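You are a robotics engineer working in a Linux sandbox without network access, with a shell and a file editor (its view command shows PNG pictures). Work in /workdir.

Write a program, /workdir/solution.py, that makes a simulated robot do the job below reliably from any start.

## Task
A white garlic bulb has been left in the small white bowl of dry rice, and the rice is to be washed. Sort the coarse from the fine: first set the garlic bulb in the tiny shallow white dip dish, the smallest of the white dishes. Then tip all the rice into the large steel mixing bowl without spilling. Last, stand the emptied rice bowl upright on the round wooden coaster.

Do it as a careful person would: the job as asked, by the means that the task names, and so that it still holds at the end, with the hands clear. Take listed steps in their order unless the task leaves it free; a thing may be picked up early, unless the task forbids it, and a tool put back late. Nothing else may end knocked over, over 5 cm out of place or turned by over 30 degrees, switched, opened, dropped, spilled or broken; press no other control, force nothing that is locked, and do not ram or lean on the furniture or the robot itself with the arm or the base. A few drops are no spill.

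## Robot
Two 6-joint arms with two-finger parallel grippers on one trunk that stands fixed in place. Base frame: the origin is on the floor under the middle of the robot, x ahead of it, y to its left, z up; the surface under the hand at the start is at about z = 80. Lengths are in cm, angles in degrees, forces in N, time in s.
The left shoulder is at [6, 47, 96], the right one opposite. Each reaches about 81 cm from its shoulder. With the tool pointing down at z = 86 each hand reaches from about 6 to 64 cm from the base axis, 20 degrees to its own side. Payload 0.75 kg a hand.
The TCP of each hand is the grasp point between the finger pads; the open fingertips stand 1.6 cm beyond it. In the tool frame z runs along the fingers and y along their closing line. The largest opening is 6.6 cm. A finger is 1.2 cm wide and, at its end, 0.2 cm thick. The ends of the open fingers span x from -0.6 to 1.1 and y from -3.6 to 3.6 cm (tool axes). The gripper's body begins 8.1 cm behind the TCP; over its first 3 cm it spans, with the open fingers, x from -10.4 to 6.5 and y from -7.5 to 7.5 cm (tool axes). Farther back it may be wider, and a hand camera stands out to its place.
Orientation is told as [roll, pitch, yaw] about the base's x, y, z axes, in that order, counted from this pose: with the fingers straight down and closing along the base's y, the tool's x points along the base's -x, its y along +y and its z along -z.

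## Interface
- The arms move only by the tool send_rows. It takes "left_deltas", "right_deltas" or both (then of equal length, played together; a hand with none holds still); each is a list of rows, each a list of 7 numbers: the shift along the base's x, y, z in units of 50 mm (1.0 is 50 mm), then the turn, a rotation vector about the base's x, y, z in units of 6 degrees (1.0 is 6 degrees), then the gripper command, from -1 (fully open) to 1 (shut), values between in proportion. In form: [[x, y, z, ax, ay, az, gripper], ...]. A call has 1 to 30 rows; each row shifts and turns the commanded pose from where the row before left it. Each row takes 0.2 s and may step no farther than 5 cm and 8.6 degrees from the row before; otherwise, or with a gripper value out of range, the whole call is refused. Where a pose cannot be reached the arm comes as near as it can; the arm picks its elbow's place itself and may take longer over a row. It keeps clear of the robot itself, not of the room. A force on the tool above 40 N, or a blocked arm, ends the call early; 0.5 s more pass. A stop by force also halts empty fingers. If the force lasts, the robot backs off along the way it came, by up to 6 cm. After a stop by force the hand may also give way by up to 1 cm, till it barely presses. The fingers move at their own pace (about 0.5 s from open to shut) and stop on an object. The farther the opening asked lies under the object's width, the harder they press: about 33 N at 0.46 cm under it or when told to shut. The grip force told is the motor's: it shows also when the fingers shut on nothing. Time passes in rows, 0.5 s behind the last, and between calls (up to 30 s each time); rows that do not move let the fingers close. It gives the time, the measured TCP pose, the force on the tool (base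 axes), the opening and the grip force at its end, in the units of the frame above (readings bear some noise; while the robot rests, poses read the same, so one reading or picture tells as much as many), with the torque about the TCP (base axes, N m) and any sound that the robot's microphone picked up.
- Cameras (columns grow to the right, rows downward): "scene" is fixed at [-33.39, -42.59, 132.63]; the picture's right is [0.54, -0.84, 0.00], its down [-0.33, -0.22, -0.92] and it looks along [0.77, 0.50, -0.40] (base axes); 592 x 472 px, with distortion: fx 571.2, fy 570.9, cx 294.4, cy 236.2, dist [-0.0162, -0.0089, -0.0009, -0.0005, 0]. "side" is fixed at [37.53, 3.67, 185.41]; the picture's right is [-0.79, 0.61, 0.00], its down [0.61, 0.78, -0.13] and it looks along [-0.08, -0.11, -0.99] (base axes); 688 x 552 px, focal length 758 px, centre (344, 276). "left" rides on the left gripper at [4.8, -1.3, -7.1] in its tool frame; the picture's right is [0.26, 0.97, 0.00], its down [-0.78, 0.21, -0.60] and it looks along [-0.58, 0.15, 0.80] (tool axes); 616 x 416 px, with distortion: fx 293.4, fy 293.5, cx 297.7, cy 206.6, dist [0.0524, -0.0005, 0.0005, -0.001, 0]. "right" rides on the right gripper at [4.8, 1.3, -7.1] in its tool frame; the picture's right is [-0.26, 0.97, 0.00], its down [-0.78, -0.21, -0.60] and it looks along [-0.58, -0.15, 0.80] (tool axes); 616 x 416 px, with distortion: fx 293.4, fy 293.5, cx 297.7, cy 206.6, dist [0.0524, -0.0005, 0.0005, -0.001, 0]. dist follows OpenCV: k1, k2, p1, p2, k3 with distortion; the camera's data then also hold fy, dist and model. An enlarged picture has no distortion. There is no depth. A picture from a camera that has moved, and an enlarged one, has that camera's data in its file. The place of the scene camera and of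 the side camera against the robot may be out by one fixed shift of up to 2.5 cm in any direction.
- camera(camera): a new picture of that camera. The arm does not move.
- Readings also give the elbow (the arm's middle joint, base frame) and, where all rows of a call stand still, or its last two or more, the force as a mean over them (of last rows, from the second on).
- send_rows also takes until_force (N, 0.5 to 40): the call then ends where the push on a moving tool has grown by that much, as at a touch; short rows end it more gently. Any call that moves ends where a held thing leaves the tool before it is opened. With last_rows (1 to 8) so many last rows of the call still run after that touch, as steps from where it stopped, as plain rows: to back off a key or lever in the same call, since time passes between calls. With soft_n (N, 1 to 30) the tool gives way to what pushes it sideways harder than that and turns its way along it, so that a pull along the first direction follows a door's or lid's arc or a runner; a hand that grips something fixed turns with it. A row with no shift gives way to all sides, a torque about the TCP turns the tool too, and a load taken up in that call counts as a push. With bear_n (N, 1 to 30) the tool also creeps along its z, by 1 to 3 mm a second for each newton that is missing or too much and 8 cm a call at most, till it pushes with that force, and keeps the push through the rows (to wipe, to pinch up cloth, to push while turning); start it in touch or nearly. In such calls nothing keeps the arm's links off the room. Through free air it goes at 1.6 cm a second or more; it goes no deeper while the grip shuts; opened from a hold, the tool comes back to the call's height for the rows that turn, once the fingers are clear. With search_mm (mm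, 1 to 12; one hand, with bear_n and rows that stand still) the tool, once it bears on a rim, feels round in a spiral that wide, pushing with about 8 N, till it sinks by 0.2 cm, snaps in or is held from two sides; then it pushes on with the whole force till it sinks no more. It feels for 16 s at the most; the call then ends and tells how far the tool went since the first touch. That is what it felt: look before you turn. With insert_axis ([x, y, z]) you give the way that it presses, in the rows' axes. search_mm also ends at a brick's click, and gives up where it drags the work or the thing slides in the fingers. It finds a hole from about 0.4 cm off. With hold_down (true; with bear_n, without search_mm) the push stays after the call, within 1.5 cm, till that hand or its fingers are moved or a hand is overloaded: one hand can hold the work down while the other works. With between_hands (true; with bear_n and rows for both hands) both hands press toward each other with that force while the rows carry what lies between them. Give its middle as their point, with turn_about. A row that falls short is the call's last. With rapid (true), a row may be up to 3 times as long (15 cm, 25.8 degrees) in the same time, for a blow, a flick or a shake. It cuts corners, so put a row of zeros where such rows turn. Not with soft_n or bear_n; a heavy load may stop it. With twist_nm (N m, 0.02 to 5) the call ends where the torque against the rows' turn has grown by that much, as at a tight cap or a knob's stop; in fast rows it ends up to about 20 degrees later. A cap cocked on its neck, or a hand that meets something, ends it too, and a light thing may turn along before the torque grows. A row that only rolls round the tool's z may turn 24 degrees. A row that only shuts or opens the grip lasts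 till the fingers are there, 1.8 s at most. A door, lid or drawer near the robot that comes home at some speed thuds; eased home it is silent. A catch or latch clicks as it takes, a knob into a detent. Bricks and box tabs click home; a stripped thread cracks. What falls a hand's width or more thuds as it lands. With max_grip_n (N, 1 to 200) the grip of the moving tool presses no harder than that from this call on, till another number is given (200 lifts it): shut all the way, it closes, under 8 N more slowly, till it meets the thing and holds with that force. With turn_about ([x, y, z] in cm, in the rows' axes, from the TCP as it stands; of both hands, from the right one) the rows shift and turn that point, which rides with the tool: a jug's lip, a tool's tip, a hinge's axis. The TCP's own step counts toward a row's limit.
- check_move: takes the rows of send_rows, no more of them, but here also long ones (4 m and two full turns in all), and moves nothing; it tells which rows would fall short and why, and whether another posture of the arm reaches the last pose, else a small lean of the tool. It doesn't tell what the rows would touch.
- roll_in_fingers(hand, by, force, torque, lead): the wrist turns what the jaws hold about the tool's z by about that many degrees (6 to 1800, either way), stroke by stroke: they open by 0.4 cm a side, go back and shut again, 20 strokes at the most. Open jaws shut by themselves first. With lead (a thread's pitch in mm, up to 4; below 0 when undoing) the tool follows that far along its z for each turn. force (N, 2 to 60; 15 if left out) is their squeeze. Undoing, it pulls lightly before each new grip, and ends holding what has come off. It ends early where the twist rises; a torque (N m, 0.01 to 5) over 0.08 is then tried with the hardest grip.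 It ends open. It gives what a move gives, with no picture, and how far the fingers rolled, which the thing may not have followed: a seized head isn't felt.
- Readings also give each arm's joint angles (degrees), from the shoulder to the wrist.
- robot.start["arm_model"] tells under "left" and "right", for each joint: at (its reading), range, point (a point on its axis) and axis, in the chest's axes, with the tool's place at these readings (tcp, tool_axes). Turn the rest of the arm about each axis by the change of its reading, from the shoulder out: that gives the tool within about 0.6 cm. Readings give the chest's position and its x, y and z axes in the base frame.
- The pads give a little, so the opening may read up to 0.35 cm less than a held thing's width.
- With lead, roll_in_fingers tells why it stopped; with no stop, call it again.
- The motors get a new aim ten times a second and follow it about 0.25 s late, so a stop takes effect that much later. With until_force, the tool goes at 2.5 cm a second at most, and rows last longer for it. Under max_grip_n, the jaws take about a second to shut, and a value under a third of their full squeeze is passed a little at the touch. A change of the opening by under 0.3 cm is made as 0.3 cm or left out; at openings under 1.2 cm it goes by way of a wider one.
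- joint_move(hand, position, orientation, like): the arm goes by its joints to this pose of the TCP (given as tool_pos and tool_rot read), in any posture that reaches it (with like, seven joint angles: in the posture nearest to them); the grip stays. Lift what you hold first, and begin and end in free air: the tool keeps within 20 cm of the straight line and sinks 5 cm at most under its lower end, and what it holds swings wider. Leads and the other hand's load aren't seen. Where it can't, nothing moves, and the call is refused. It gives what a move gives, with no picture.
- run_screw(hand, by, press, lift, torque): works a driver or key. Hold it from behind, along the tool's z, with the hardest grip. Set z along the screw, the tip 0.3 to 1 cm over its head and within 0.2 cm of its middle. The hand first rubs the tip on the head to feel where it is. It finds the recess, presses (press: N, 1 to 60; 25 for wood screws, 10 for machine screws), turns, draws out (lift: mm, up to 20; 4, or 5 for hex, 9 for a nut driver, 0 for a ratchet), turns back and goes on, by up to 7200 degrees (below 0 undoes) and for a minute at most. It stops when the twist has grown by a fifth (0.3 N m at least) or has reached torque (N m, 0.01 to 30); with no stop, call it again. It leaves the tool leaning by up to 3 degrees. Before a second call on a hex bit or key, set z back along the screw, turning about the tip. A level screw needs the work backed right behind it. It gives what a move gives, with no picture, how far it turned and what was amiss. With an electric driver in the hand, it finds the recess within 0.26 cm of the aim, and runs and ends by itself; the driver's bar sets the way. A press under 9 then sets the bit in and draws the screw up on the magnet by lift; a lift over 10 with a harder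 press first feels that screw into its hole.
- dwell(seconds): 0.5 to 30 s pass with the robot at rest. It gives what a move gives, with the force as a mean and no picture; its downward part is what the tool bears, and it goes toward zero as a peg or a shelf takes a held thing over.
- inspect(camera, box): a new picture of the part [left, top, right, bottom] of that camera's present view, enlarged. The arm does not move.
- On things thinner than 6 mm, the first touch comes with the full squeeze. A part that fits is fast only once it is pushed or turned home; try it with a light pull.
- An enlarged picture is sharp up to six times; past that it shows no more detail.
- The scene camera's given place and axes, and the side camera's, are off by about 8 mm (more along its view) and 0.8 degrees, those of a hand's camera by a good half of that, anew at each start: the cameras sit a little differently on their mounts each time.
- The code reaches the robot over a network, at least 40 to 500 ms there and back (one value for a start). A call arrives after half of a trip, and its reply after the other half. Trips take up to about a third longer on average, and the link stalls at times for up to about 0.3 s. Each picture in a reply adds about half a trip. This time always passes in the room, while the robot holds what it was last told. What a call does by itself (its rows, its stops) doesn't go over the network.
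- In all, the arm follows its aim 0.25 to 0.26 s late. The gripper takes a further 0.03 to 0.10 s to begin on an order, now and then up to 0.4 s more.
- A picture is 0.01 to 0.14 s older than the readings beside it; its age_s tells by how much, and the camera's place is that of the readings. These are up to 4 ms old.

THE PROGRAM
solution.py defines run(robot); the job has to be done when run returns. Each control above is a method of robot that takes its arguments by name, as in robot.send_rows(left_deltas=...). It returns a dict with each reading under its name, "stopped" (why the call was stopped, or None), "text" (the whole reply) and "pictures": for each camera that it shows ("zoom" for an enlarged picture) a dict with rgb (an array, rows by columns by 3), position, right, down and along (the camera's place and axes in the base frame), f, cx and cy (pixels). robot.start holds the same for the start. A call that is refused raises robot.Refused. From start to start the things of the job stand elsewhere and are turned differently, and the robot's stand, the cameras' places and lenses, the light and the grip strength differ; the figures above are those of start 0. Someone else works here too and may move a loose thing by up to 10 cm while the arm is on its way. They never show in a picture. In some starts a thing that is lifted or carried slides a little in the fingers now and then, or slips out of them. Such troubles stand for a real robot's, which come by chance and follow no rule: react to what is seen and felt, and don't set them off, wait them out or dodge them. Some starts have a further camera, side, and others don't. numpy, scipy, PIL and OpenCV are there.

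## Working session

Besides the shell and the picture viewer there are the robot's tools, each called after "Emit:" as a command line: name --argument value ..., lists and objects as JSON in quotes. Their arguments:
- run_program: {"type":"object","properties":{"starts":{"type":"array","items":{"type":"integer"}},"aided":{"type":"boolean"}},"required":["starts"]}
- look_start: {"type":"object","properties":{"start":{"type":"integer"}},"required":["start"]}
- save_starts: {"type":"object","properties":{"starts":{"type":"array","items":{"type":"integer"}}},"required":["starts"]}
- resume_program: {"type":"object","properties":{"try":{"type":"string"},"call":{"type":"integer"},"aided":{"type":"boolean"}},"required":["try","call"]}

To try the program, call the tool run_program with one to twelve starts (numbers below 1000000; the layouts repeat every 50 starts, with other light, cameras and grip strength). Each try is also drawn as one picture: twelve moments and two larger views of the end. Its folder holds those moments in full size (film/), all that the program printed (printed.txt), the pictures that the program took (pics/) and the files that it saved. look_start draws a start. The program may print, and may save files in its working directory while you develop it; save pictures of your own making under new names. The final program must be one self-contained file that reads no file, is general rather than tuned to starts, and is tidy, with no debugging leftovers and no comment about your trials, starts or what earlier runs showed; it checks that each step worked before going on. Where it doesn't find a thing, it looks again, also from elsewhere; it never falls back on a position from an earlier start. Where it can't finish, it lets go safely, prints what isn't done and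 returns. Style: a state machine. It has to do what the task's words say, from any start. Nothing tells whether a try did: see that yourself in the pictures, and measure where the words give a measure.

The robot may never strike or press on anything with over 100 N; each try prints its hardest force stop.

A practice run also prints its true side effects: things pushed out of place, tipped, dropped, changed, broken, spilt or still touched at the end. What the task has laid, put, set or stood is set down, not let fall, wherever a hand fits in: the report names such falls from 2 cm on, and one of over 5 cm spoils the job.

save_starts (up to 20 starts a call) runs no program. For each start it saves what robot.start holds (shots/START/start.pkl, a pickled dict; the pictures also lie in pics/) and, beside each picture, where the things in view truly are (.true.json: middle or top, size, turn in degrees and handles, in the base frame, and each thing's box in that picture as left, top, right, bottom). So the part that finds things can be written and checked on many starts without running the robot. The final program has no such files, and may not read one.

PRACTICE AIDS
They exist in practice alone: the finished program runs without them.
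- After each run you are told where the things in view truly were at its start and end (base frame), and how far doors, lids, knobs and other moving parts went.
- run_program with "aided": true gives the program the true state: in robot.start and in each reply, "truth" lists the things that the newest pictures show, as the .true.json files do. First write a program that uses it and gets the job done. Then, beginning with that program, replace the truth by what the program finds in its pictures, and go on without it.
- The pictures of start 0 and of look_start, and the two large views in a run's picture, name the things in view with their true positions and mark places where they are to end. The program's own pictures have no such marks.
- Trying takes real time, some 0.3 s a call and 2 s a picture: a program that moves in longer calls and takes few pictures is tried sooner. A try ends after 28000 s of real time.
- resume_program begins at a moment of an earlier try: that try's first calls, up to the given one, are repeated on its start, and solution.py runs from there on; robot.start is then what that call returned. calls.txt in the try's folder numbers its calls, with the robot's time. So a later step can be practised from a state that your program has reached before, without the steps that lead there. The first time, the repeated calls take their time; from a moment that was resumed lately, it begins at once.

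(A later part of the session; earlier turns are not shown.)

```bash
cd /workdir && cat src/p0_head.py src/p1_geom.py src/p2_view.py src/p3_find.py
```

```text
"""Garlic into the dip dish, rice into the steel bowl, rice bowl onto the coaster.

The arms' readings are a few degrees off, so every picture of a hand camera is
located on the speckled counter top, and the camera's mount is measured on the
fingertips. All poses are in that counter frame: cm, degrees, the top at z = 80.
"""
from collections import namedtuple

import cv2
import numpy as np
from scipy.ndimage import gaussian_filter1d, map_coordinates
from scipy.optimize import least_squares
from scipy.spatial import KDTree
from scipy.spatial.transform import Rotation

TOP = 80.0
UP = np.array([0.0, 0.0, 1.0])
TOOL_DOWN = np.diag([-1.0, 1.0, -1.0])
PAD = np.array([0.43, 0.0, 1.0])    # the middle of the finger pads in the tool frame
FULL_OPENING = 6.6
HOVER = 97.0        # the TCP's height on the way from one thing to the next
CARRY = 95.5        # the least height of the rice bowl and of its hand over the steel bowl
FEW_GRAINS = 2.0    # square cm of rice under which a bowl counts as empty
HEAP = 22.0         # square cm of rice from which it counts as poured
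IMPOSSIBLE = 100.0  # the cost of a path that leaves the arm's range or hits a thing

# A round thing: its outer radius, its height, the width of the bright lip along its rim,
# and the least score with which it counts as seen.
Kind = namedtuple("Kind", "name radius height lip least_score")
BOWL = Kind("rice bowl", 5.8, 5.7, 0.65, 0.43)
DISH = Kind("dip dish", 4.25, 3.0, 0.55, 0.43)
STEEL = Kind("steel bowl", 13.1, 12.5, 1.2, 0.35)
COASTER = Kind("coaster", 5.3, 1.4, None, 0.5)
GARLIC = Kind("garlic bulb", 2.8, 5.8, None, 0.5)


# ------------------------------------------------------------------ geometry

def turn(rotvec):
    """Rotation matrix (or matrices) of a rotation vector in degrees."""
    matrices = Rotation.from_rotvec(np.reshape(rotvec, (-1, 3)), degrees=True).as_matrix()
    return matrices.reshape(np.shape(rotvec) + (3,))


def rotvec_of(matrix):
    rotvecs = Rotation.from_matrix(np.reshape(matrix, (-1, 3, 3))).as_rotvec(degrees=True)
    return rotvecs.reshape(np.shape(matrix)[:-1])


def about(axis, angle):
    return turn(np.multiply.outer(angle, np.eye(3)["xyz".index(axis)]))


def heading(angle):
    """Level unit vector(s) at this angle from the x axis."""
    a = np.radians(angle)
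    return np.stack([np.cos(a), np.sin(a), np.zeros_like(a)], -1)


def bearing(vector):
    return np.degrees(np.arctan2(vector[..., 1], vector[..., 0]))


def wrap(angle):
    return (angle + 180.0) % 360.0 - 180.0


def at_height(point, z):
    return np.array([point[0], point[1], z])


def apart(a, b):
    return float(np.hypot(a[0] - b[0], a[1] - b[1]))


def ring(radius, z, count=12):
    return radius * heading(np.arange(count) * 360.0 / count) + z * UP


def lattice(*axes):
    return np.stack(np.meshgrid(*axes), -1).reshape(-1, len(axes)).astype(float)


def nearest_rotation(matrix):
    u, _, vt = np.linalg.svd(matrix)
    return u @ vt


class Pose(namedtuple("Pose", "p R")):
    """A place and its axes (the columns of R), or a stack of such."""

    def __matmul__(self, other):
        return Pose(self.p + (self.R @ other.p[..., None])[..., 0], self.R @ other.R)

    def inverse(self):
        return Pose(-self.R.T @ self.p, self.R.T)

    def carry(self, points):
        return self.p[..., None, :] + np.asarray(points) @ np.swapaxes(self.R, -1, -2)

    def shifted(self, shift):
        return Pose(self.p + shift, self.R)

    def toward(self, other, share):
        return Pose(self.p + share * (other.p - self.p),
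                    turn(share * rotvec_of(other.R @ np.swapaxes(self.R, -1, -2))) @ self.R)

    def backed(self, z):
        """The pose drawn back along its own z axis to this height."""
        along = self.R[..., 2]
        return self.shifted(along * ((z - self.p[..., 2]) / along[..., 2])[..., None])

    def pick(self, index):
        return Pose(self.p[index], self.R[index])

    def distance(self, other):
        """How far away the other pose is, in cm and in degrees."""
        return np.linalg.norm(other.p - self.p), np.linalg.norm(rotvec_of(other.R @ self.R.T))


def path_through(*poses):
    """Poses on the straight ways between stacks of poses, along a new last axis."""
    ends = [Pose(pose.p[..., None, :], pose.R[..., None, :, :]) for pose in poses]
    legs = [a.toward(b, np.linspace(0, 1, 6)[:, None]) for a, b in zip(ends, ends[1:])]
    return Pose(np.concatenate([leg.p for leg in legs], -2), np.concatenate([leg.R for leg in legs], -3))


def leaning(yaw, lean):
    """The tool's axes when it points down and, by the lean, forward in the direction of the yaw."""
    return about("z", yaw) @ about("y", -lean) @ TOOL_DOWN


# Corners of bodies round the hand (tool frame), the garlic (from the pads) and the rice bowl (from its foot).
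HAND_BODY = np.array(
    [(x, side * y, z) for x, y in ((-10.4, 3), (-7, 3), (-3.5, 7.5), (3.5, 7.5), (6.5, 3))
     for side in (1, -1) for z in (-8.1, -11.5)]
    + [(x, y, -4.0) for x in (-2.0, 2.4) for y in (-4.5, 4.5)] + [(6.5, 0, -6.0)]
    + [*ring(4.5, -16.0, 6), *ring(4.5, -21.0, 6)])
GARLIC_BODY = np.concatenate([ring(1.2, -3.4), ring(2.4, -1.5), ring(2.9, 0.0), ring(1.9, 1.6)])
BOWL_BODY = np.concatenate([ring(6.0, 5.8), ring(5.5, 3.3), ring(4.5, 1.5), ring(2.8, 0.0)])


class Arm:
    """Waist, shoulder, elbow and a three-joint wrist; all angles are 0 with the arm straight up."""

    def __init__(self, model, chest):
        shoulder, elbow, wrist = (np.array(model["point"][i]) for i in (1, 3, 5))
        tcp = np.array(model["tcp"])
        self.shoulder = shoulder + chest
        self.upper = np.linalg.norm(elbow - shoulder)
        self.fore = np.linalg.norm(wrist - elbow)
        self.hand = np.linalg.norm(tcp - wrist)
        self.start = Pose(tcp + chest, nearest_rotation(np.array(model["tool_axes"]).T))
        used = [0, 1, 3, 4, 5, 6]
        self.limits = np.array(model["range"])[used]
        zero = self.angles(self.start) - np.array(model["at"])[used]
        self.limits[[1, 2, 4]] += zero[[1, 2, 4], None]

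    def wrist(self, pose):
        return pose.p - self.hand * pose.R[..., 2]

    def angles(self, pose):
        """Joint angles of one pose, or of a stack of poses."""
        reach = self.wrist(pose) - self.shoulder
        out, up = np.hypot(reach[..., 0], reach[..., 1]), reach[..., 2]
        cosine = (out ** 2 + up ** 2 - self.upper ** 2 - self.fore ** 2) / (2 * self.upper * self.fore)
        bend = np.arccos(np.clip(cosine, -1, 1))
        lean = np.arctan2(out, up) - np.arctan2(self.fore * np.sin(bend), self.upper + self.fore * np.cos(bend))
        waist, lean, bend = bearing(reach), np.degrees(lean), np.degrees(bend)
        w = np.swapaxes(about("z", waist) @ about("y", lean + bend), -1, -2) @ pose.R
        wrist = np.degrees([np.arctan2(w[..., 1, 2], w[..., 0, 2]),
                            np.arccos(np.clip(w[..., 2, 2], -1, 1)),
                            np.arctan2(w[..., 2, 1], -w[..., 2, 0])])
        return np.stack([waist, lean, bend, *wrist], -1)

    def pose(self, q):
        upper = about("z", q[0]) @ about("y", q[1])
        fore = upper @ about("y", q[2])
        tool = fore @ about("z", q[3]) @ about("y", q[4]) @ about("z", q[5])
        return Pose(self.shoulder + self.upper * upper[:, 2] + self.fore * fore[:, 2] + self.hand * tool[:, 2], tool)

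    def skeleton(self, pose):
        """Points along the upper arm and the forearm at one pose, or at a stack of poses."""
        q = self.angles(pose)
        elbow = self.shoulder + self.upper * (about("z", q[..., 0]) @ about("y", q[..., 1]))[..., None, :, 2]
        share = np.linspace(0, 1, 7)[:, None]
        return np.concatenate([elbow + share * (end - elbow)
                               for end in (self.shoulder, self.wrist(pose)[..., None, :])], -2)

    def slack(self, pose):
        """What is left of the joints' ranges and of the elbow's bend at a pose, roughly in cm."""
        q = self.angles(pose)
        joints = np.minimum(q - self.limits[:, 0], self.limits[:, 1] - q).min(-1) / 5
        return np.minimum(joints, (q[..., 2] - 25) / 12)


# ------------------------------------------------------------------ pictures

def sample(image, uv):
    return map_coordinates(image, [uv[..., 1], uv[..., 0]], order=1, mode="nearest")


def blur(image, sigma):
    return cv2.GaussianBlur(image, (0, 0), sigma)


def told_pose(picture):
    axes = np.array([picture["right"], picture["down"], picture["along"]]).T
    return Pose(np.array(picture["position"], float), nearest_rotation(axes))


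class Lens:
    def __init__(self, picture):
        f = picture["f"]
        self.matrix = np.array([[f, 0, picture["cx"]], [0, picture.get("fy", f), picture["cy"]], [0, 0, 1.0]])
        self.dist = np.array(picture.get("dist", np.zeros(5)), float)

    def pixels(self, points):
        """Pixels of points that are given in the camera's axes."""
        depth = np.maximum(points[..., 2], 1e-3)
        x, y = np.clip(points[..., 0] / depth, -3, 3), np.clip(points[..., 1] / depth, -3, 3)
        k1, k2, p1, p2, _ = self.dist
        r2 = x * x + y * y
        radial = 1 + k1 * r2 + k2 * np.minimum(r2, 2) ** 2
        x, y = (x * radial + 2 * p1 * x * y + p2 * (r2 + 2 * x * x),
                y * radial + 2 * p2 * x * y + p1 * (r2 + 2 * y * y))
        return np.stack([x, y], -1) * np.diag(self.matrix)[:2] + self.matrix[:2, 2]


class Grid:
    """A level raster over a part of the counter."""

    def __init__(self, low, high, step):
        self.low, self.step = np.floor(np.array(low[:2]) / step) * step, step
        columns, rows = np.ceil((np.array(high[:2]) - self.low) / step).astype(int)
        self.shape = (rows, columns)

    @classmethod
    def around(cls, centre, half, step):
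        return cls(np.array(centre[:2]) - half, np.array(centre[:2]) + half, step)

    def points(self, z):
        rows, columns = np.indices(self.shape)
        return np.stack([self.low[0] + columns * self.step, self.low[1] + rows * self.step,
                         np.full(self.shape, z)], -1)

    def distances(self, centre):
        return np.linalg.norm(self.points(0.0)[..., :2] - centre[:2], axis=-1)

    def place(self, cell):
        return self.low + np.asarray(cell, float) * self.step

    def best(self, score):
        row, column = np.unravel_index(np.argmax(score), self.shape)
        return self.place((column, row)), float(score[row, column])


class View:
    """A hand camera's picture, with the camera's pose and the pixels that nothing on the hand hides."""

    def __init__(self, picture, pose):
        self.rgb = picture["rgb"].astype(np.float32)
        self.grey = cv2.cvtColor(self.rgb, cv2.COLOR_RGB2GRAY)
        self.light = np.log(self.grey + 10)
        self.lens = Lens(picture)
        self.pose = pose
        self.clear = np.ones(self.grey.shape, np.uint8)

    def pixels(self, points):
        return self.lens.pixels((np.asarray(points) - self.pose.p) @ self.pose.R)

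    def hide(self, points):
        """Leave out the convex body with these corners."""
        ahead = (points - self.pose.p) @ self.pose.R[:, 2] > 0.5
        if ahead.sum() >= 3:
            cv2.fillConvexPoly(self.clear, cv2.convexHull(self.pixels(points[ahead]).astype(np.int32)), 0)

    def shows(self, points):
        uv = self.pixels(points)
        return map_coordinates(self.clear, [uv[..., 1], uv[..., 0]], order=0) > 0

    def plan(self, image, grid, z):
        """The image as seen straight down onto the level z, and where it is valid."""
        points = grid.points(z)
        uv = self.pixels(points).astype(np.float32)
        ray = points - self.pose.p
        steep = -ray[..., 2] > 0.3 * np.linalg.norm(ray, axis=-1)
        valid = cv2.remap(self.clear, uv, None, cv2.INTER_NEAREST) & steep
        return cv2.remap(image, uv, None, cv2.INTER_LINEAR, borderMode=cv2.BORDER_REPLICATE), valid


def finger_outline():
    """Points on the three edges that outline each open finger, the edges' directions, and the finger's side."""
    near, far = np.array([0.93, 3.29, 1.6]), np.array([-0.07, 3.27, 1.6])
    edges = [(near + 2.5 * np.array([0.21, 0.40, -1]), near, 32), (near, far, 8),
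             (far, far + 3 * np.array([-0.326, 0.079, -1]), 32)]
    rows = [(np.array([1, side, 1]) * (a + t * (b - a)), np.array([1, side, 1]) * (b - a), side)
            for side in (1, -1) for a, b, count in edges for t in np.linspace(0.11, 0.89, count)]
    return [np.array(column) for column in zip(*rows)]


def finger_corners(opening, side):
    """Corners of a convex body round one finger, in the tool frame."""
    sections = [(1.8, -0.3, 1.15, 0.4), (-1.5, -1.3, 1.85, 1.6), (-3.5, -2.0, 2.4, 3.6), (-6.3, -2.0, 2.0, 3.6)]
    return np.array([(x, side * (opening / 2 + y), z) for z, x0, x1, thick in sections
                     for x in (x0, x1) for y in (-0.2, thick)])


def measure_mount(views, nominal):
    """The camera's pose in the tool frame, from the outline of the dark, open fingers; None if it isn't seen."""
    lens = views[0].lens
    image = np.max([view.grey for view in views], axis=0)
    points, along, side = finger_outline()

    def mount(x):
        return Pose(nominal.p + x[:3], turn(x[3:]) @ nominal.R)

    def outline(x):
        camera = mount(x)
        uv = lens.pixels((points - camera.p) @ camera.R)
        tangent = lens.pixels((points + 0.02 * along - camera.p) @ camera.R) - uv
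        tangent /= np.linalg.norm(tangent, axis=1, keepdims=True)
        return uv, np.stack([-tangent[:, 1], tangent[:, 0]], 1) * side[:, None]

    across = np.arange(-1.3, 1.31, 0.08)
    shifts = np.stack(np.meshgrid(across, across, np.arange(-1.5, 1.51, 0.15)), -1).reshape(-1, 3) @ nominal.R.T
    uv = lens.pixels((points - nominal.p - shifts[:, None]) @ nominal.R)
    outward = outline(np.zeros(6))[1]
    light = np.log(blur(image, 1.0) + 10)
    contrast = np.clip(sample(light, uv + 2.5 * outward) - sample(light, uv - 2.5 * outward), -0.5, 0.7).mean(1)
    if contrast.max() < 0.35:
        return None
    x = np.r_[shifts[contrast.argmax()], 0, 0, 0]
    for span in (5, 3, 2):
        uv, outward = outline(x)
        offsets = np.arange(-span - 2, span + 2.01, 0.25)
        profile = sample(image, uv[:, None] + outward[:, None] * offsets[:, None])
        profile = profile.reshape(-1, 4, len(offsets)).mean(1)
        slope = gaussian_filter1d(profile, 3, axis=1, order=1) / np.sqrt(profile + 10)
        edge = uv + outward * np.repeat(offsets[slope[:, 8:-8].argmax(1) + 8], 4)[:, None]

        def misfit(x):
            off = ((outline(x)[0] - edge) * outward).sum(1).reshape(-1, 4).mean(1)
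            return np.r_[off / 0.4, x[:3] / 2, x[3:] / 0.8]

        x = least_squares(misfit, x, loss="cauchy").x
    return mount(x)


class Counter:
    """A map of the counter top's speckles, on which pictures are located."""

    Spots = namedtuple("Spots", "places rays looks")
    MIN_MATCHES = 15

    def __init__(self):
        self.sift = cv2.SIFT_create(1500, contrastThreshold=0.02)
        self.sheets = []

    @staticmethod
    def onto_top(pose, rays):
        way = rays @ pose.R.T
        return pose.p[:2] + way[:, :2] * ((TOP - pose.p[2]) / way[:, 2:])

    def spots(self, view):
        grid = Grid.around(view.pose.p + 12 * view.pose.R[:, 2], 30, 0.1)
        plan, valid = view.plan(view.grey, grid, TOP)
        keys, looks = self.sift.detectAndCompute(plan.astype(np.uint8), cv2.erode(valid, np.ones((9, 9))))
        places = grid.place(np.array([key.pt for key in keys]).reshape(-1, 2))
        rays = (np.c_[places, np.full(len(places), TOP)] - view.pose.p) @ view.pose.R
        return self.Spots(places, rays, looks)

    def match(self, a, b, within):
        """Indices of the spots that two sheets share and that lie in one plane."""
        if min(len(a.places), len(b.places)) < self.MIN_MATCHES:
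            return None
        pairs = np.array([(m.queryIdx, m.trainIdx) for m, second in cv2.BFMatcher().knnMatch(a.looks, b.looks, k=2)
                          if m.distance < 0.78 * second.distance], int).reshape(-1, 2)
        pairs = pairs[np.linalg.norm(a.places[pairs[:, 0]] - b.places[pairs[:, 1]], axis=1) < within]
        if len(pairs) < self.MIN_MATCHES:
            return None
        _, flat = cv2.findHomography(a.places[pairs[:, 0]], b.places[pairs[:, 1]], cv2.RANSAC, 0.12)
        if flat is None or flat.sum() < self.MIN_MATCHES:
            return None
        pairs = pairs[flat.ravel() > 0]
        return pairs[:: 1 + len(pairs) // 80].T

    def build(self, groups):
        """Locate the first views on each other; each group is of one hand and has much the same error."""
        views = [view for group in groups for view in group]
        owner = [i for i, group in enumerate(groups) for _ in group]
        sheets = [self.spots(view) for view in views]
        links = [(i, j, sheets[i].rays[pairs[0]], sheets[j].rays[pairs[1]])
                 for i in range(len(views)) for j in range(i)
                 if (pairs := self.match(sheets[i], sheets[j], 9.0)) is not None]

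        def poses(x):
            own = x.reshape(-1, 6)[:len(views)]
            return [Pose(view.pose.p + d, R @ view.pose.R) for view, d, R in zip(views, own[:, :3], turn(own[:, 3:]))]

        def misfit(x, spread):
            now = poses(x)
            own, common = np.split(x.reshape(-1, 6), [len(views)])
            gaps = [(self.onto_top(now[i], a) - self.onto_top(now[j], b)) * 30 / (now[i].p[2] - TOP)
                    for i, j, a, b in links]
            gaps = np.concatenate(gaps + [np.zeros((0, 2))]).ravel() / spread
            return np.r_[gaps / (1 + gaps ** 2) ** 0.25, ((own - common[owner]) / np.repeat([0.15, 0.6], 3)).ravel(),
                         (common / np.repeat([0.8, 4.0], 3)).ravel()]

        x = np.zeros(6 * (len(views) + len(groups)))
        for spread in (0.4, 0.06):
            x = least_squares(misfit, x, args=(spread,), max_nfev=15).x
        for view, pose, sheet in zip(views, poses(x), sheets):
            view.pose = pose
            self.sheets.append(sheet._replace(places=self.onto_top(pose, sheet.rays)))
        return len(links)

    def locate(self, view, remember):
        """Put the view's pose right; False if too little of the known counter shows."""
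        sheet = self.spots(view)
        found = [(sheet.rays[pairs[0]], known.places[pairs[1]]) for known in self.sheets
                 if (pairs := self.match(sheet, known, 5.0)) is not None]
        if not found:
            return False
        rays, places = (np.concatenate(column) for column in zip(*found))

        def pose(x):
            return Pose(view.pose.p + x[:3], turn(x[3:]) @ view.pose.R)

        def misfit(x, spread):
            gaps = (self.onto_top(pose(x), rays) - places).ravel() / spread
            return np.r_[gaps, x[:3] / 0.7, x[3:] / 1.5]

        x = np.zeros(6)
        for spread in (0.5, 0.08):
            x = least_squares(misfit, x, args=(spread,), loss="soft_l1").x
        agreeing = np.linalg.norm(self.onto_top(pose(x), rays) - places, axis=1) < 0.15
        if agreeing.sum() < max(25, 0.5 * len(rays)) or np.linalg.norm(x[:3]) > 3 or np.linalg.norm(x[3:]) > 8:
            return False
        view.pose = pose(x)
        if remember and len(self.sheets) < 16:
            self.sheets.append(sheet._replace(places=self.onto_top(view.pose, sheet.rays)))
        return True


# ------------------------------------------------------------------ finding things

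def ramp(value, low, high):
    return np.clip((value - low) / (high - low), 0, 1)


def warmth(view):
    red, _, blue = cv2.split(blur(view.rgb, 1.0) + 4)
    return (red - blue) / (red + blue)


def speckle(light, size):
    return blur(np.abs(light - blur(light, size)), size)


def wood(view):
    """For each pixel, how much it has the colour of wood (0 to 1)."""
    red, green, _ = cv2.split(blur(view.rgb, 1.0) + 4)
    return ramp(warmth(view), 0.15, 0.3) * ramp(green / red, 0.4, 0.5) * ramp(green / red, 0.95, 0.85)


def ring_mean(image, radius, order=0):
    """For each cell, the image's mean on the ring round it, turned back by so many times the outward direction."""
    size = int(radius) + 2
    y, x = np.mgrid[-size:size + 1, -size:size + 1]
    ring = np.clip(1.5 - np.abs(np.hypot(x, y) - radius), 0, 1)
    kernel = ring / ring.sum() * np.exp(1j * order * np.arctan2(y, x))
    return sum(cv2.filter2D(part(image).astype(np.float32), -1, part(kernel), borderType=cv2.BORDER_CONSTANT)
               for part in ((np.real, np.imag) if order else (np.real,)))


def rim_scores(views, kind, grid, base=TOP):
    """For each cell, how well the views show the thing's outline round it (about 0.7 at best)."""
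    total, seen = np.zeros(grid.shape), np.zeros(grid.shape)
    radius = kind.radius / grid.step
    for view in views:
        if kind is COASTER:
            shade, valid = view.plan(wood(view), grid, base + kind.height / 2)
        else:
            shade, valid = view.plan(view.light, grid, base + kind.height)
        dy, dx = np.gradient(blur(shade, 0.8))
        slope = valid * (dx + 1j * dy) / np.sqrt(dx * dx + dy * dy + 0.02 ** 2)
        outline = 0.25 * ring_mean(slope ** 2, radius - 0.5, 2) - 0.4 * ring_mean(slope, radius, 1)
        if kind is COASTER:
            inside = ring_mean(shade * valid, 0.85 * radius) - ring_mean(shade * valid, 1.25 * radius)
        else:
            inside = ring_mean(slope, radius - kind.lip / grid.step, 1)
        share = ring_mean(valid, radius)
        total += share * (outline + 0.35 * inside)
        seen += share * share
    return total / (seen + 0.08)


def garlic_scores(view, grid):
    """For each cell, how well the view shows a smooth, cream ball there that stands out all round (0 to 1)."""
    z = TOP + 3.0
    light, valid = view.plan(view.light, grid, z)
    warm = warmth(view)
    warm = view.plan(warm - np.median(warm[view.clear > 0]), grid, z)[0]
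    rough = ramp(speckle(blur(light, 0.07 / grid.step), 0.2 / grid.step), 0.022, 0.05)
    glare = ramp(light, np.log(245), np.log(258))
    skin = valid * (1 - rough) * np.maximum(ramp(warm, 0.015, 0.04) * ramp(warm, 0.2, 0.13), glare)

    def mean(image, *radii):
        return np.mean([ring_mean(image, radius / grid.step) for radius in radii], axis=0)

    seen = np.maximum(mean(valid, 2.7, 3.0), 0.7)
    brighter = mean(light, 1.0, 1.8) - mean(light * valid, 2.7, 3.0) / seen
    return mean(skin, 1.0, 1.5, 2.0) * mean(rough * valid, 2.7, 3.0) / seen * ramp(brighter, -0.1, 0.1)


def garlic_in(view, kind, foot):
    """The garlic's place if the view shows it in this white vessel, else None."""
    grid = Grid.around(foot, kind.radius + 3, 0.1)
    place, score = grid.best(garlic_scores(view, grid) * (grid.distances(foot) < kind.radius - 1.5))
    return at_height(place, TOP) if score > GARLIC.least_score else None


def rice_area(view, kind, foot):
    """How many square cm of grains lie on the floor of the upright vessel; None if too little of it is in view."""
    grid, floor_z, eye = Grid.around(foot, 0.6 * kind.radius + 1, 0.05), foot[2] + 1.0, view.pose.p
    light, valid = view.plan(view.light, grid, floor_z)
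    at_rim = eye + (grid.points(floor_z) - eye) * (eye[2] - foot[2] - kind.height) / (eye[2] - floor_z)
    open_to_view = (valid > 0) & (np.linalg.norm((at_rim - foot)[..., :2], axis=-1) < kind.radius - kind.lip - 0.5)
    floor = grid.distances(foot) < 0.55 * kind.radius
    if open_to_view[floor].mean() < 0.4:
        return None
    grains = speckle(blur(light, 1.0), 3.0) > 0.035
    return float((grains & floor & open_to_view).sum() * grid.step ** 2)


def fit_outline(view, kind, guess):
    """The middle of a white vessel's or the coaster's foot, from its outline near the guess; None if there is none."""
    outward, eye = heading(np.arange(0.0, 360.0, 3.0)), view.pose.p
    image = wood(view) if kind is COASTER else view.light
    centre = guess + UP * (kind.height - 0.05)
    for span in (1.2 if kind is COASTER else 0.7, 0.3):
        offsets = np.arange(-span - 0.1, span + 0.101, 0.02)
        rim = centre + outward * kind.radius
        wall_shows = ((eye - rim) * outward).sum(1) > 0.15 * (eye[2] - centre[2])
        if kind is COASTER:
            rim[wall_shows, 2] = guess[2] + 0.15
        lines = rim[:, None] + outward[:, None] * offsets[:, None]
        visible = view.shows(lines).all(1) & ((kind is COASTER) | ~wall_shows)
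        drop = -gaussian_filter1d(sample(image, view.pixels(lines)), 2.5, axis=1, order=1)[:, 5:-5]
        edge = (rim + outward * offsets[5:-5][drop.argmax(1), None])[visible & (drop.max(1) > 0.012), :2]
        if len(edge) < 20:
            return None
        fit = least_squares(lambda x: np.r_[np.linalg.norm(edge - x[:2], axis=1) - kind.radius - x[2], 3 * x[2]] / 0.04,
                            [*centre[:2], 0.0], loss="soft_l1")
        centre = at_height(fit.x, centre[2])
    round_edge = (np.abs(fit.fun[:-1]) < 3).sum() >= max(20, 0.6 * visible.sum())
    right_size = abs(fit.x[2]) < 0.1 + 0.25 * kind.radius / (eye[2] - centre[2])
    return at_height(centre, guess[2]) if round_edge and right_size else None


def measure_grip(view, mount, planned):
    """The tool's pose in the held rice bowl's frame and how far the bowl has slid; None if its rim isn't seen."""
    camera, pad = planned @ mount, planned.carry([PAD])[0]
    rim = ring(BOWL.radius - 0.05, BOWL.height - 0.15, 144)
    near = np.abs(wrap(bearing(rim) - bearing(camera.p))) < 60
    dy, dx = np.gradient(blur(view.light, 1.5) - blur(view.light, 5.0))
    slopes = np.pad(blur(np.dstack([dx, dy]) / np.sqrt(dx * dx + dy * dy + 0.006 ** 2)[..., None], 1.0),
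                    [(1, 1), (1, 1), (0, 0)])
    inside, clear = np.pad(np.ones_like(view.clear), 1), np.pad(view.clear, 1)
    best, steps = np.array([0.7, 0.0, 0.0]), np.array([0.07, 1.2, 1.2])
    for counts in ((19, 6, 11), (4, 4, 4)):
        trials = best + steps * lattice(*(np.arange(-n, n + 1) for n in counts))
        slide, droop, pivot = trials.T
        # The wall is steeper toward the rim, so a bowl that slides also droops.
        axes = turn(np.outer(-droop - 4 * slide, [0, 1, 0]) + np.outer(pivot, planned.R[:, 1]))
        bowls = Pose(pad, axes) @ Pose(-pad - np.outer(slide, UP), np.eye(3))
        uv = view.lens.pixels((bowls.carry(rim) - camera.p) @ camera.R)
        across = (np.roll(uv, -1, 1) - np.roll(uv, 1, 1))[..., ::-1] * [1, -1]
        across /= np.linalg.norm(across, axis=-1, keepdims=True) + 1e-9
        cells = tuple(np.moveaxis(np.clip(np.rint(uv[..., ::-1]) + 1, 0, np.array(clear.shape) - 1).astype(int), -1, 0))
        over_rim = ((camera.p - bowls.p) * axes[..., 2]).sum(-1) - BOWL.height
        weights = np.where(near, inside[cells], 0.7 * clear[cells] * ramp(over_rim, 0.2, 0.8)[:, None])
        edges = (weights * (slopes[cells] * across).sum(-1)).reshape(len(trials), -1, 6).sum(-1)
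        scores = np.abs(edges).sum(-1) / (weights.sum(-1) + 5) - 0.002 * droop ** 2 - 0.0005 * pivot ** 2
        best, steps = trials[scores.argmax()], steps / 3
    return (bowls.pick(scores.argmax()).inverse() @ planned, best[0]) if scores.max() > 0.35 else None


def sight(views, kind, grid, others):
    """The foot of the thing where the views show it on the grid, away from the other things; None if nowhere."""
    free = np.ones(grid.shape, bool)
    for other, place in others.items():
        free &= grid.distances(place) > other.radius
    guesses = []
    for base in (TOP, TOP + COASTER.height) if kind is BOWL else (TOP,):
        scores = garlic_scores(views[-1], grid) if kind is GARLIC else rim_scores(views, kind, grid, base)
        place, score = grid.best(scores * free)
        guesses.append((score, at_height(place, base)))
    score, guess = max(guesses, key=lambda scored: scored[0])
    if score < kind.least_score:
        return None
    if kind in (GARLIC, STEEL):
        return guess
    feet = [foot for view in views if (foot := fit_outline(view, kind, guess)) is not None]
    return np.median(feet, axis=0) if feet else guess if kind is DISH else None
```

```bash
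cd /workdir && cat src/p4_hand.py src/p5_plan.py
```

```text
# ------------------------------------------------------------------ a hand

class Trouble(Exception):
    """A step could not be done as planned."""


class Hopeless(Exception):
    """The job cannot be finished."""


class Load:
    """What a hand holds. The grip is the tool's pose in the thing's own frame, the height the TCP's on the way."""

    def __init__(self, kind, grip, taken_at, height):
        self.kind, self.height = kind, height
        self.planned = self.grip = grip
        self.origin = taken_at @ grip.inverse()
        self.slide = 0.0

    @property
    def body(self):
        return self.grip.inverse().carry(BOWL_BODY if self.kind is BOWL else GARLIC_BODY)

    def fits(self, opening):
        return 0.08 < opening < 1.2 if self.kind is BOWL else 4.0 < opening < 6.3

    def follow(self, view, mount):
        if self.kind is BOWL:
            self.grip, self.slide = measure_grip(view, mount, self.planned) or (self.grip, self.slide)


class Hand:
    """Moves one arm in the counter frame, making up for the error of its readings and for its joints' friction."""

    FRICTION = np.array([0.13, 1.1, 0.4, 0.05, 0.18, 0.05])
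    SETTLING_ROWS = 4

    def __init__(self, robot, side, counter):
        self.robot, self.side, self.counter = robot, side, counter
        self.sign = 1 if side == "left" else -1
        self.reply = robot.start
        self.arm = Arm(robot.start["arm_model"][side], np.array(robot.start["chest position"]))
        self.told_mount = self.mount = self.arm.start.inverse() @ told_pose(robot.start["pictures"][side])
        self.shift, self.tilt = np.zeros(3), np.eye(3)
        self.command = self.reading
        self.sag, self.sense = np.zeros(6), np.zeros(6)
        self.grip = -1.0
        self.load = None
        self.home = Pose(np.array([30.0, 50.0 * self.sign, 116.0]), TOOL_DOWN)

    @property
    def reading(self):
        rotation = Rotation.from_euler("xyz", self.reply[self.side + "_tool_rot"], degrees=True)
        return Pose(np.array(self.reply[self.side + "_tool_pos"], float), rotation.as_matrix() @ TOOL_DOWN)

    @property
    def pose(self):
        reading = self.reading
        return Pose(reading.p + self.shift, self.tilt @ reading.R)

    @property
    def opening(self):
        return self.reply[self.side + "_width"]

    def as_read(self, pose):
        return Pose(pose.p - self.shift, self.tilt.T @ pose.R)

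    def slack(self, pose):
        return self.arm.slack(self.as_read(pose))

    def view_of(self, picture):
        """The picture with the camera's presumed pose, and what the tool read when it was taken."""
        reading = told_pose(picture) @ self.told_mount.inverse()
        tool = Pose(reading.p + self.shift, self.tilt @ reading.R)
        view = View(picture, tool @ self.mount)
        for side in (1, -1):
            view.hide(tool.carry(finger_corners(self.opening, side)))
        return view, reading

    def adopt(self, view, reading):
        tool = view.pose @ self.mount.inverse()
        self.shift, self.tilt = tool.p - reading.p, tool.R @ reading.R.T

    def picture(self):
        return self.robot.camera(camera=self.side)["pictures"][self.side]

    def look(self, remember=False, hidden=()):
        """Take a picture, less the hidden bodies, and learn from it where the hand and its load truly are."""
        view, reading = self.view_of(self.picture())
        if self.load is not None:
            self.load.follow(view, self.mount)
            view.hide(self.pose.carry(self.load.body))
        for body in hidden:
            view.hide(body)
        view.located = self.counter.locate(view, remember)
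        if view.located:
            self.adopt(view, reading)
        return view

    def send(self, commands, **options):
        """Play commanded poses, one a row; more slowly where the arm is stretched, as friction then reads high."""
        rows = []
        for command in commands:
            shift, spin = command.p - self.command.p, rotvec_of(command.R @ self.command.R.T)
            bends = [self.arm.angles(pose)[2] for pose in (self.command, command)]
            elbow = abs(bends[1] - bends[0]) / max(min(bends), 25)
            parts = int(max(np.linalg.norm(shift) / 4.8, np.linalg.norm(spin) / 8.4, 14 * elbow)) + 1
            rows += [[float(v) for v in (*shift / parts / 5, *spin / parts / 6, self.grip)]] * parts
            self.command = command
        for first in range(0, len(rows), 30):
            self.reply = self.robot.send_rows(**{self.side + "_deltas": rows[first:first + 30]}, **options)
            if self.reply["stopped"] or "out of reach" in self.reply["text"]:
                self.command, self.sag, self.sense = self.reading, np.zeros(6), np.zeros(6)
                raise Trouble(f"the {self.side} arm fell short: {self.reply['stopped'] or 'out of reach'}")

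    def move(self, *goals, pace=3.0, spin=6.0, free=True):
        """Go through the goals at so many cm and degrees a row. In free air, learn from what is left over."""
        steps, last = [], self.pose
        for goal in goals:
            far, turned = last.distance(goal)
            count = max(1, int(np.ceil(max(far / pace, turned / spin))))
            steps += [last.toward(goal, (i + 1) / count) for i in range(count)]
            last = goal
        before, commands = self.arm.angles(self.reading), []
        for step in steps:
            q = self.arm.angles(self.as_read(step))
            change = wrap(q - before)
            moving = np.abs(change) > 0.08
            self.sense = np.where(moving, np.sign(change), self.sense)
            before = np.where(moving, q, before)
            commands.append(self.arm.pose(q + self.sag + self.FRICTION * self.sense))
        self.send(commands + commands[-1:] * self.SETTLING_ROWS)
        if free:
            left_over = wrap(q - self.arm.angles(self.reading))
            self.sag = np.clip(self.sag + np.clip(left_over, -1.5, 1.5), -4, 4)

    def arc_to(self, goal):
        """Poses on the way to the goal by the joints, which keeps them in range."""
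        low, high = self.arm.limits.T + [[3], [-3]]
        start, end = self.arm.angles(self.reading), np.clip(self.arm.angles(self.as_read(goal)), low, high)
        count = int(np.abs(end - start).max() / 5) + 1
        steps = [self.arm.pose(q) for q in np.linspace(start, end, count + 1)[1:]]
        return [Pose(step.p + self.shift, self.tilt @ step.R) for step in steps]

    def swing(self, goal):
        """Go from one pose high above the things to another."""
        self.move(*self.arc_to(goal), pace=4.0, spin=7.5)

    def withdraw(self):
        """Draw back along the fingers to the height at which the hand travels."""
        pose = self.pose
        if pose.p[2] < HOVER - 1 and pose.R[2, 2] < -0.5:
            self.move(pose.backed(min(pose.p[2] + 3, HOVER)), pace=0.8)
            self.move(pose.backed(HOVER), pace=2.0)

    def park(self):
        if self.pose.distance(self.home)[0] > 4:
            self.withdraw()
            self.swing(self.home)

    def rise(self):
        """Lift the load straight up to the height for carrying it."""
        pose = self.pose
        if pose.p[2] < self.load.height - 0.5:
            self.move(pose.shifted(UP * (self.load.height - pose.p[2])), pace=0.8)

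    def lower(self, goal):
        """Come down to the goal in two steps; the first takes up the play in the joints."""
        self.move(goal.shifted(UP * 1.0), pace=0.8)
        self.move(goal, pace=0.4)

    def set_down(self, stand):
        """Lower the load onto this pose of its own, and a little past it, until the hand feels it bear."""
        self.move((stand @ self.load.grip).shifted(UP * 3.5), pace=1.0)
        self.look()
        goal = stand @ self.load.grip
        self.move(goal.shifted(UP * 2.0), pace=0.7)
        self.move(goal.shifted(UP * 1.1), pace=0.5)
        for height in (0.7, 0.3, -0.1, -0.5, -0.8):
            aim = goal.shifted(UP * height)
            self.move(aim, pace=0.4, free=False)
            if self.pose.p[2] - aim.p[2] > 0.55:
                break
        self.move(self.pose, free=False)

    def set_opening(self, opening, force=200):
        self.grip = 1 - 2 * min(opening, FULL_OPENING) / FULL_OPENING
        self.send([self.command] * (5 if force < 200 else 3), max_grip_n=force)

    def holds(self):
        """Whether the fingers stand as they do with the load between them."""
        return self.load is not None and self.load.fits(self.opening)

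# ------------------------------------------------------------------ choosing poses

YAWS = np.arange(-180.0, 180.0, 10.0)
TILTS = np.arange(55.0, 126.0, 10.0)


def strain(hand, path, body, things):
    """The cost of how near paths of the tool come to the arm's limits, a straight wrist and the things."""
    q = hand.arm.angles(hand.as_read(path))
    spares = [hand.slack(path), (q[..., 4] - 8) / 5, (60 - np.abs(np.diff(q, axis=-2)).max(-1)) / 5]
    points = path.carry(body) if things else None
    for kind, place in things.items():
        beside = np.linalg.norm(points[..., :2] - place[:2], axis=-1) - kind.radius
        spares.append(np.maximum(beside, points[..., 2] - place[2] - kind.height).min(-1))
    least = np.array([spare.min(-1) for spare in spares])
    return (np.maximum(2.5 - least, 0) ** 2 + IMPOSSIBLE * (least < 0)).sum(0)


def hull_points(hand, poses):
    """Points on the arm, the hand and its load at each of these poses."""
    body = [*HAND_BODY, PAD, *(hand.load.body if hand.load else ())]
    return np.concatenate([part for pose in poses
                           for part in (hand.arm.skeleton(hand.as_read(pose)), pose.carry(body))])


def views_from_above(hand, target):
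    """Poses from which the hand's camera looks down on the target, the best first."""
    shoulder = hand.arm.shoulder
    way, far = bearing(target - shoulder), apart(target, shoulder)
    for short, reach, across, z in ((2.5, 53, 0, 101), (6, 47, 0, 110), (10, 46, 8, 108), (10, 46, -8, 108)):
        place = at_height(shoulder + heading(way) * min(far - short, reach) + heading(way + 90) * across, z)
        slant = np.degrees(np.arctan2(apart(place, target), place[2] - target[2]))
        yield Pose(place, leaning(bearing(target - place), max(slant - 8, 0)))


def views_from_aside(hand, steel, busy):
    """Poses, clear of the other arm's busy points, from which the hand's camera sees the steel bowl, the best first."""
    places = lattice([24, 32, 40], hand.sign * np.arange(-12, 56, 6), [112, 118, 124, 130])
    way = steel + UP * STEEL.height - places
    level = np.hypot(way[:, 0], way[:, 1])
    slant = np.degrees(np.arctan2(level, -way[:, 2]))
    lean = np.maximum(slant - 25, 0)
    poses = Pose(places, leaning(bearing(way) - bearing(TOOL_DOWN @ hand.mount.R[:, 2]), lean))
    eyes, arm = (poses @ hand.mount).p[:, None, None], KDTree(busy)
    sight_lines = eyes + (steel + ring(STEEL.radius, STEEL.height)[:, None] - eyes) * np.linspace(0.2, 1, 20)[:, None]
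    hidden = (arm.query(sight_lines)[0].min(-1) < 3.5).mean(-1)
    cost = 0.04 * np.linalg.norm(way, axis=1) + 0.1 * np.maximum(slant, 35) + 0.15 * np.maximum(20 - level, 0) + 8 * hidden
    tried = []
    for i in np.argsort(cost):
        pose = poses.pick(i)
        fresh = len(tried) < 4 and all(np.linalg.norm(pose.p - place) > 10 for place in tried)
        if fresh and hand.slack(pose) > 1 and arm.query(hull_points(hand, hand.arc_to(pose)))[0].min() > 13:
            tried.append(pose.p)
            yield pose


def plan_peek(hand, view, kind, foot, above, things):
    """A pose near the given one at which the camera of this view sees the thing past the fingers and the load."""
    x, y, yaw, lean = lattice(np.arange(-10, 3, 2), np.arange(-10, 11, 2), [-30, 0, 30], [0, 15, 30]).T
    upright = np.cross(above.R[:, 2], -UP)
    axes = about("z", yaw) @ turn(np.outer(lean, upright / max(np.linalg.norm(upright), 0.5))) @ above.R
    poses = Pose(above.p + np.c_[x, y, 0.05 * lean], axes)
    cameras = poses @ hand.mount
    outline = (foot + ring(kind.radius + 1, kind.height, 24) - cameras.p[:, None]) @ cameras.R
    shown = view.shows(view.pose.carry(outline)).mean(-1)
    cost = strain(hand, path_through(above, poses), np.concatenate([HAND_BODY, hand.load.body]), things)
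    cost += 0.3 * np.hypot(x, y) + 0.03 * (np.abs(yaw) + lean) - 12 * np.minimum(shown, 0.8)
    return poses.pick(cost.argmin())


def plan_pinch(hand, point, things, yaw_wish=None):
    """The cheapest pose with the pads round the point and a level closing line, and its cost."""
    yaw, lean = (grid.ravel() for grid in np.meshgrid(YAWS, np.arange(0.0, 51.0, 5.0)))
    axes = leaning(yaw, lean)
    poses = Pose(point - axes @ PAD, axes)
    cost = strain(hand, path_through(poses, poses.backed(HOVER)), HAND_BODY, things)
    cost += 0.08 * lean + 0.01 * np.abs(wrap(yaw - bearing(point - hand.arm.shoulder)))
    if yaw_wish is not None:
        cost += 4 * np.sin(np.radians(yaw - yaw_wish)) ** 2
    return cost.min(), poses.pick(cost.argmin())


def rim_grip(lean):
    """The tool's pose in the rice bowl's frame: one finger inside the wall, one outside, leaning along the rim."""
    axes = about("y", 12.0) @ about("x", lean) @ about("z", 90 * np.sign(lean)) @ TOOL_DOWN
    middle = np.array([5.5, -0.005 * lean, BOWL.height - 1.05])
    return Pose(middle - axes @ [PAD[0], 0, 1.6 - 1.05 / np.cos(np.radians(lean))], axes)


def laden_body(grip):
    return np.concatenate([HAND_BODY, grip.inverse().carry(BOWL_BODY)])


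def raised(hand, stand, foot):
    """The tool's pose when the bowl is lifted from this foot to its carrying height, a little toward the shoulder."""
    return stand.shifted(UP * (CARRY - foot[2]) + 4 * heading(bearing(hand.arm.shoulder - foot)))


def plan_stand(hand, grip, foot, link, things):
    """The cheapest tool pose with the bowl standing at the foot, on a way to or from the link pose, and its cost."""
    poses = Pose(foot, about("z", YAWS)) @ grip
    cost = strain(hand, path_through(poses, raised(hand, poses, foot), link), laden_body(grip), things)
    cost += strain(hand, path_through(poses, poses.backed(HOVER)), HAND_BODY, things)
    away_from_robot = np.maximum(hand.arm.wrist(poses)[:, 0] - foot[0] + 4, 0)
    cost += 0.5 * away_from_robot + 0.002 * np.linalg.norm(rotvec_of(poses.R @ link.R.T), axis=-1)
    return cost.min(), poses.pick(cost.argmin())


def plan_pours(hand, grip, steel):
    """The cheapest ways to tip the bowl over the steel bowl, each as its cost and a tool pose for every tilt."""
    lip, way, short = (grid.reshape(-1, 1) for grid in np.meshgrid(np.arange(120.0, 241.0, 10.0), YAWS, [0, 2, 4, 6]))
    axes = about("z", way) @ about("y", TILTS) @ about("z", -lip)
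    spot = steel - 1.5 * heading(way) + short[..., None] * heading(bearing(hand.arm.shoulder - steel))
    bowls = Pose(spot, axes) @ Pose(-BOWL.radius * heading(lip) - BOWL.height * UP, np.eye(3))
    tools = bowls @ grip
    lift = CARRY - tools.p[..., 2] - (tools.R[..., 2, :] @ laden_body(grip).T).min(-1)
    tools = tools.shifted(UP * lift[..., None])
    fall = steel[2] + lift[:, -2] - CARRY
    cost = strain(hand, tools, None, {}) + 0.15 * (np.linalg.norm(spot - steel, axis=-1)[:, 0] - 1.5) ** 2
    cost += 0.04 * fall ** 2 + 0.01 * np.abs(lip[:, 0] - 180)
    return [(cost[i], tools.pick(i)) for i in np.argsort(cost)[:8]]


def plan_grip(hands, bowl, steel, coaster, things):
    """The hand, the grip and the tool's pose on the bowl with which the rest of the job is easiest, and its cost."""
    plans = []
    for hand in hands:
        for lean in (25, 35, 45, -25, -35, -45):
            grip = rim_grip(lean)
            for cost, pour in plan_pours(hand, grip, steel)[:3]:
                taking, pose = plan_stand(hand, grip, bowl, pour.pick(0), things)
                leaving, _ = plan_stand(hand, grip, coaster, pour.pick(0), things)
                plans.append((cost + taking + leaving + 0.04 * abs(lean), hand, grip, pose))
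    return min(plans, key=lambda plan: plan[0])
```

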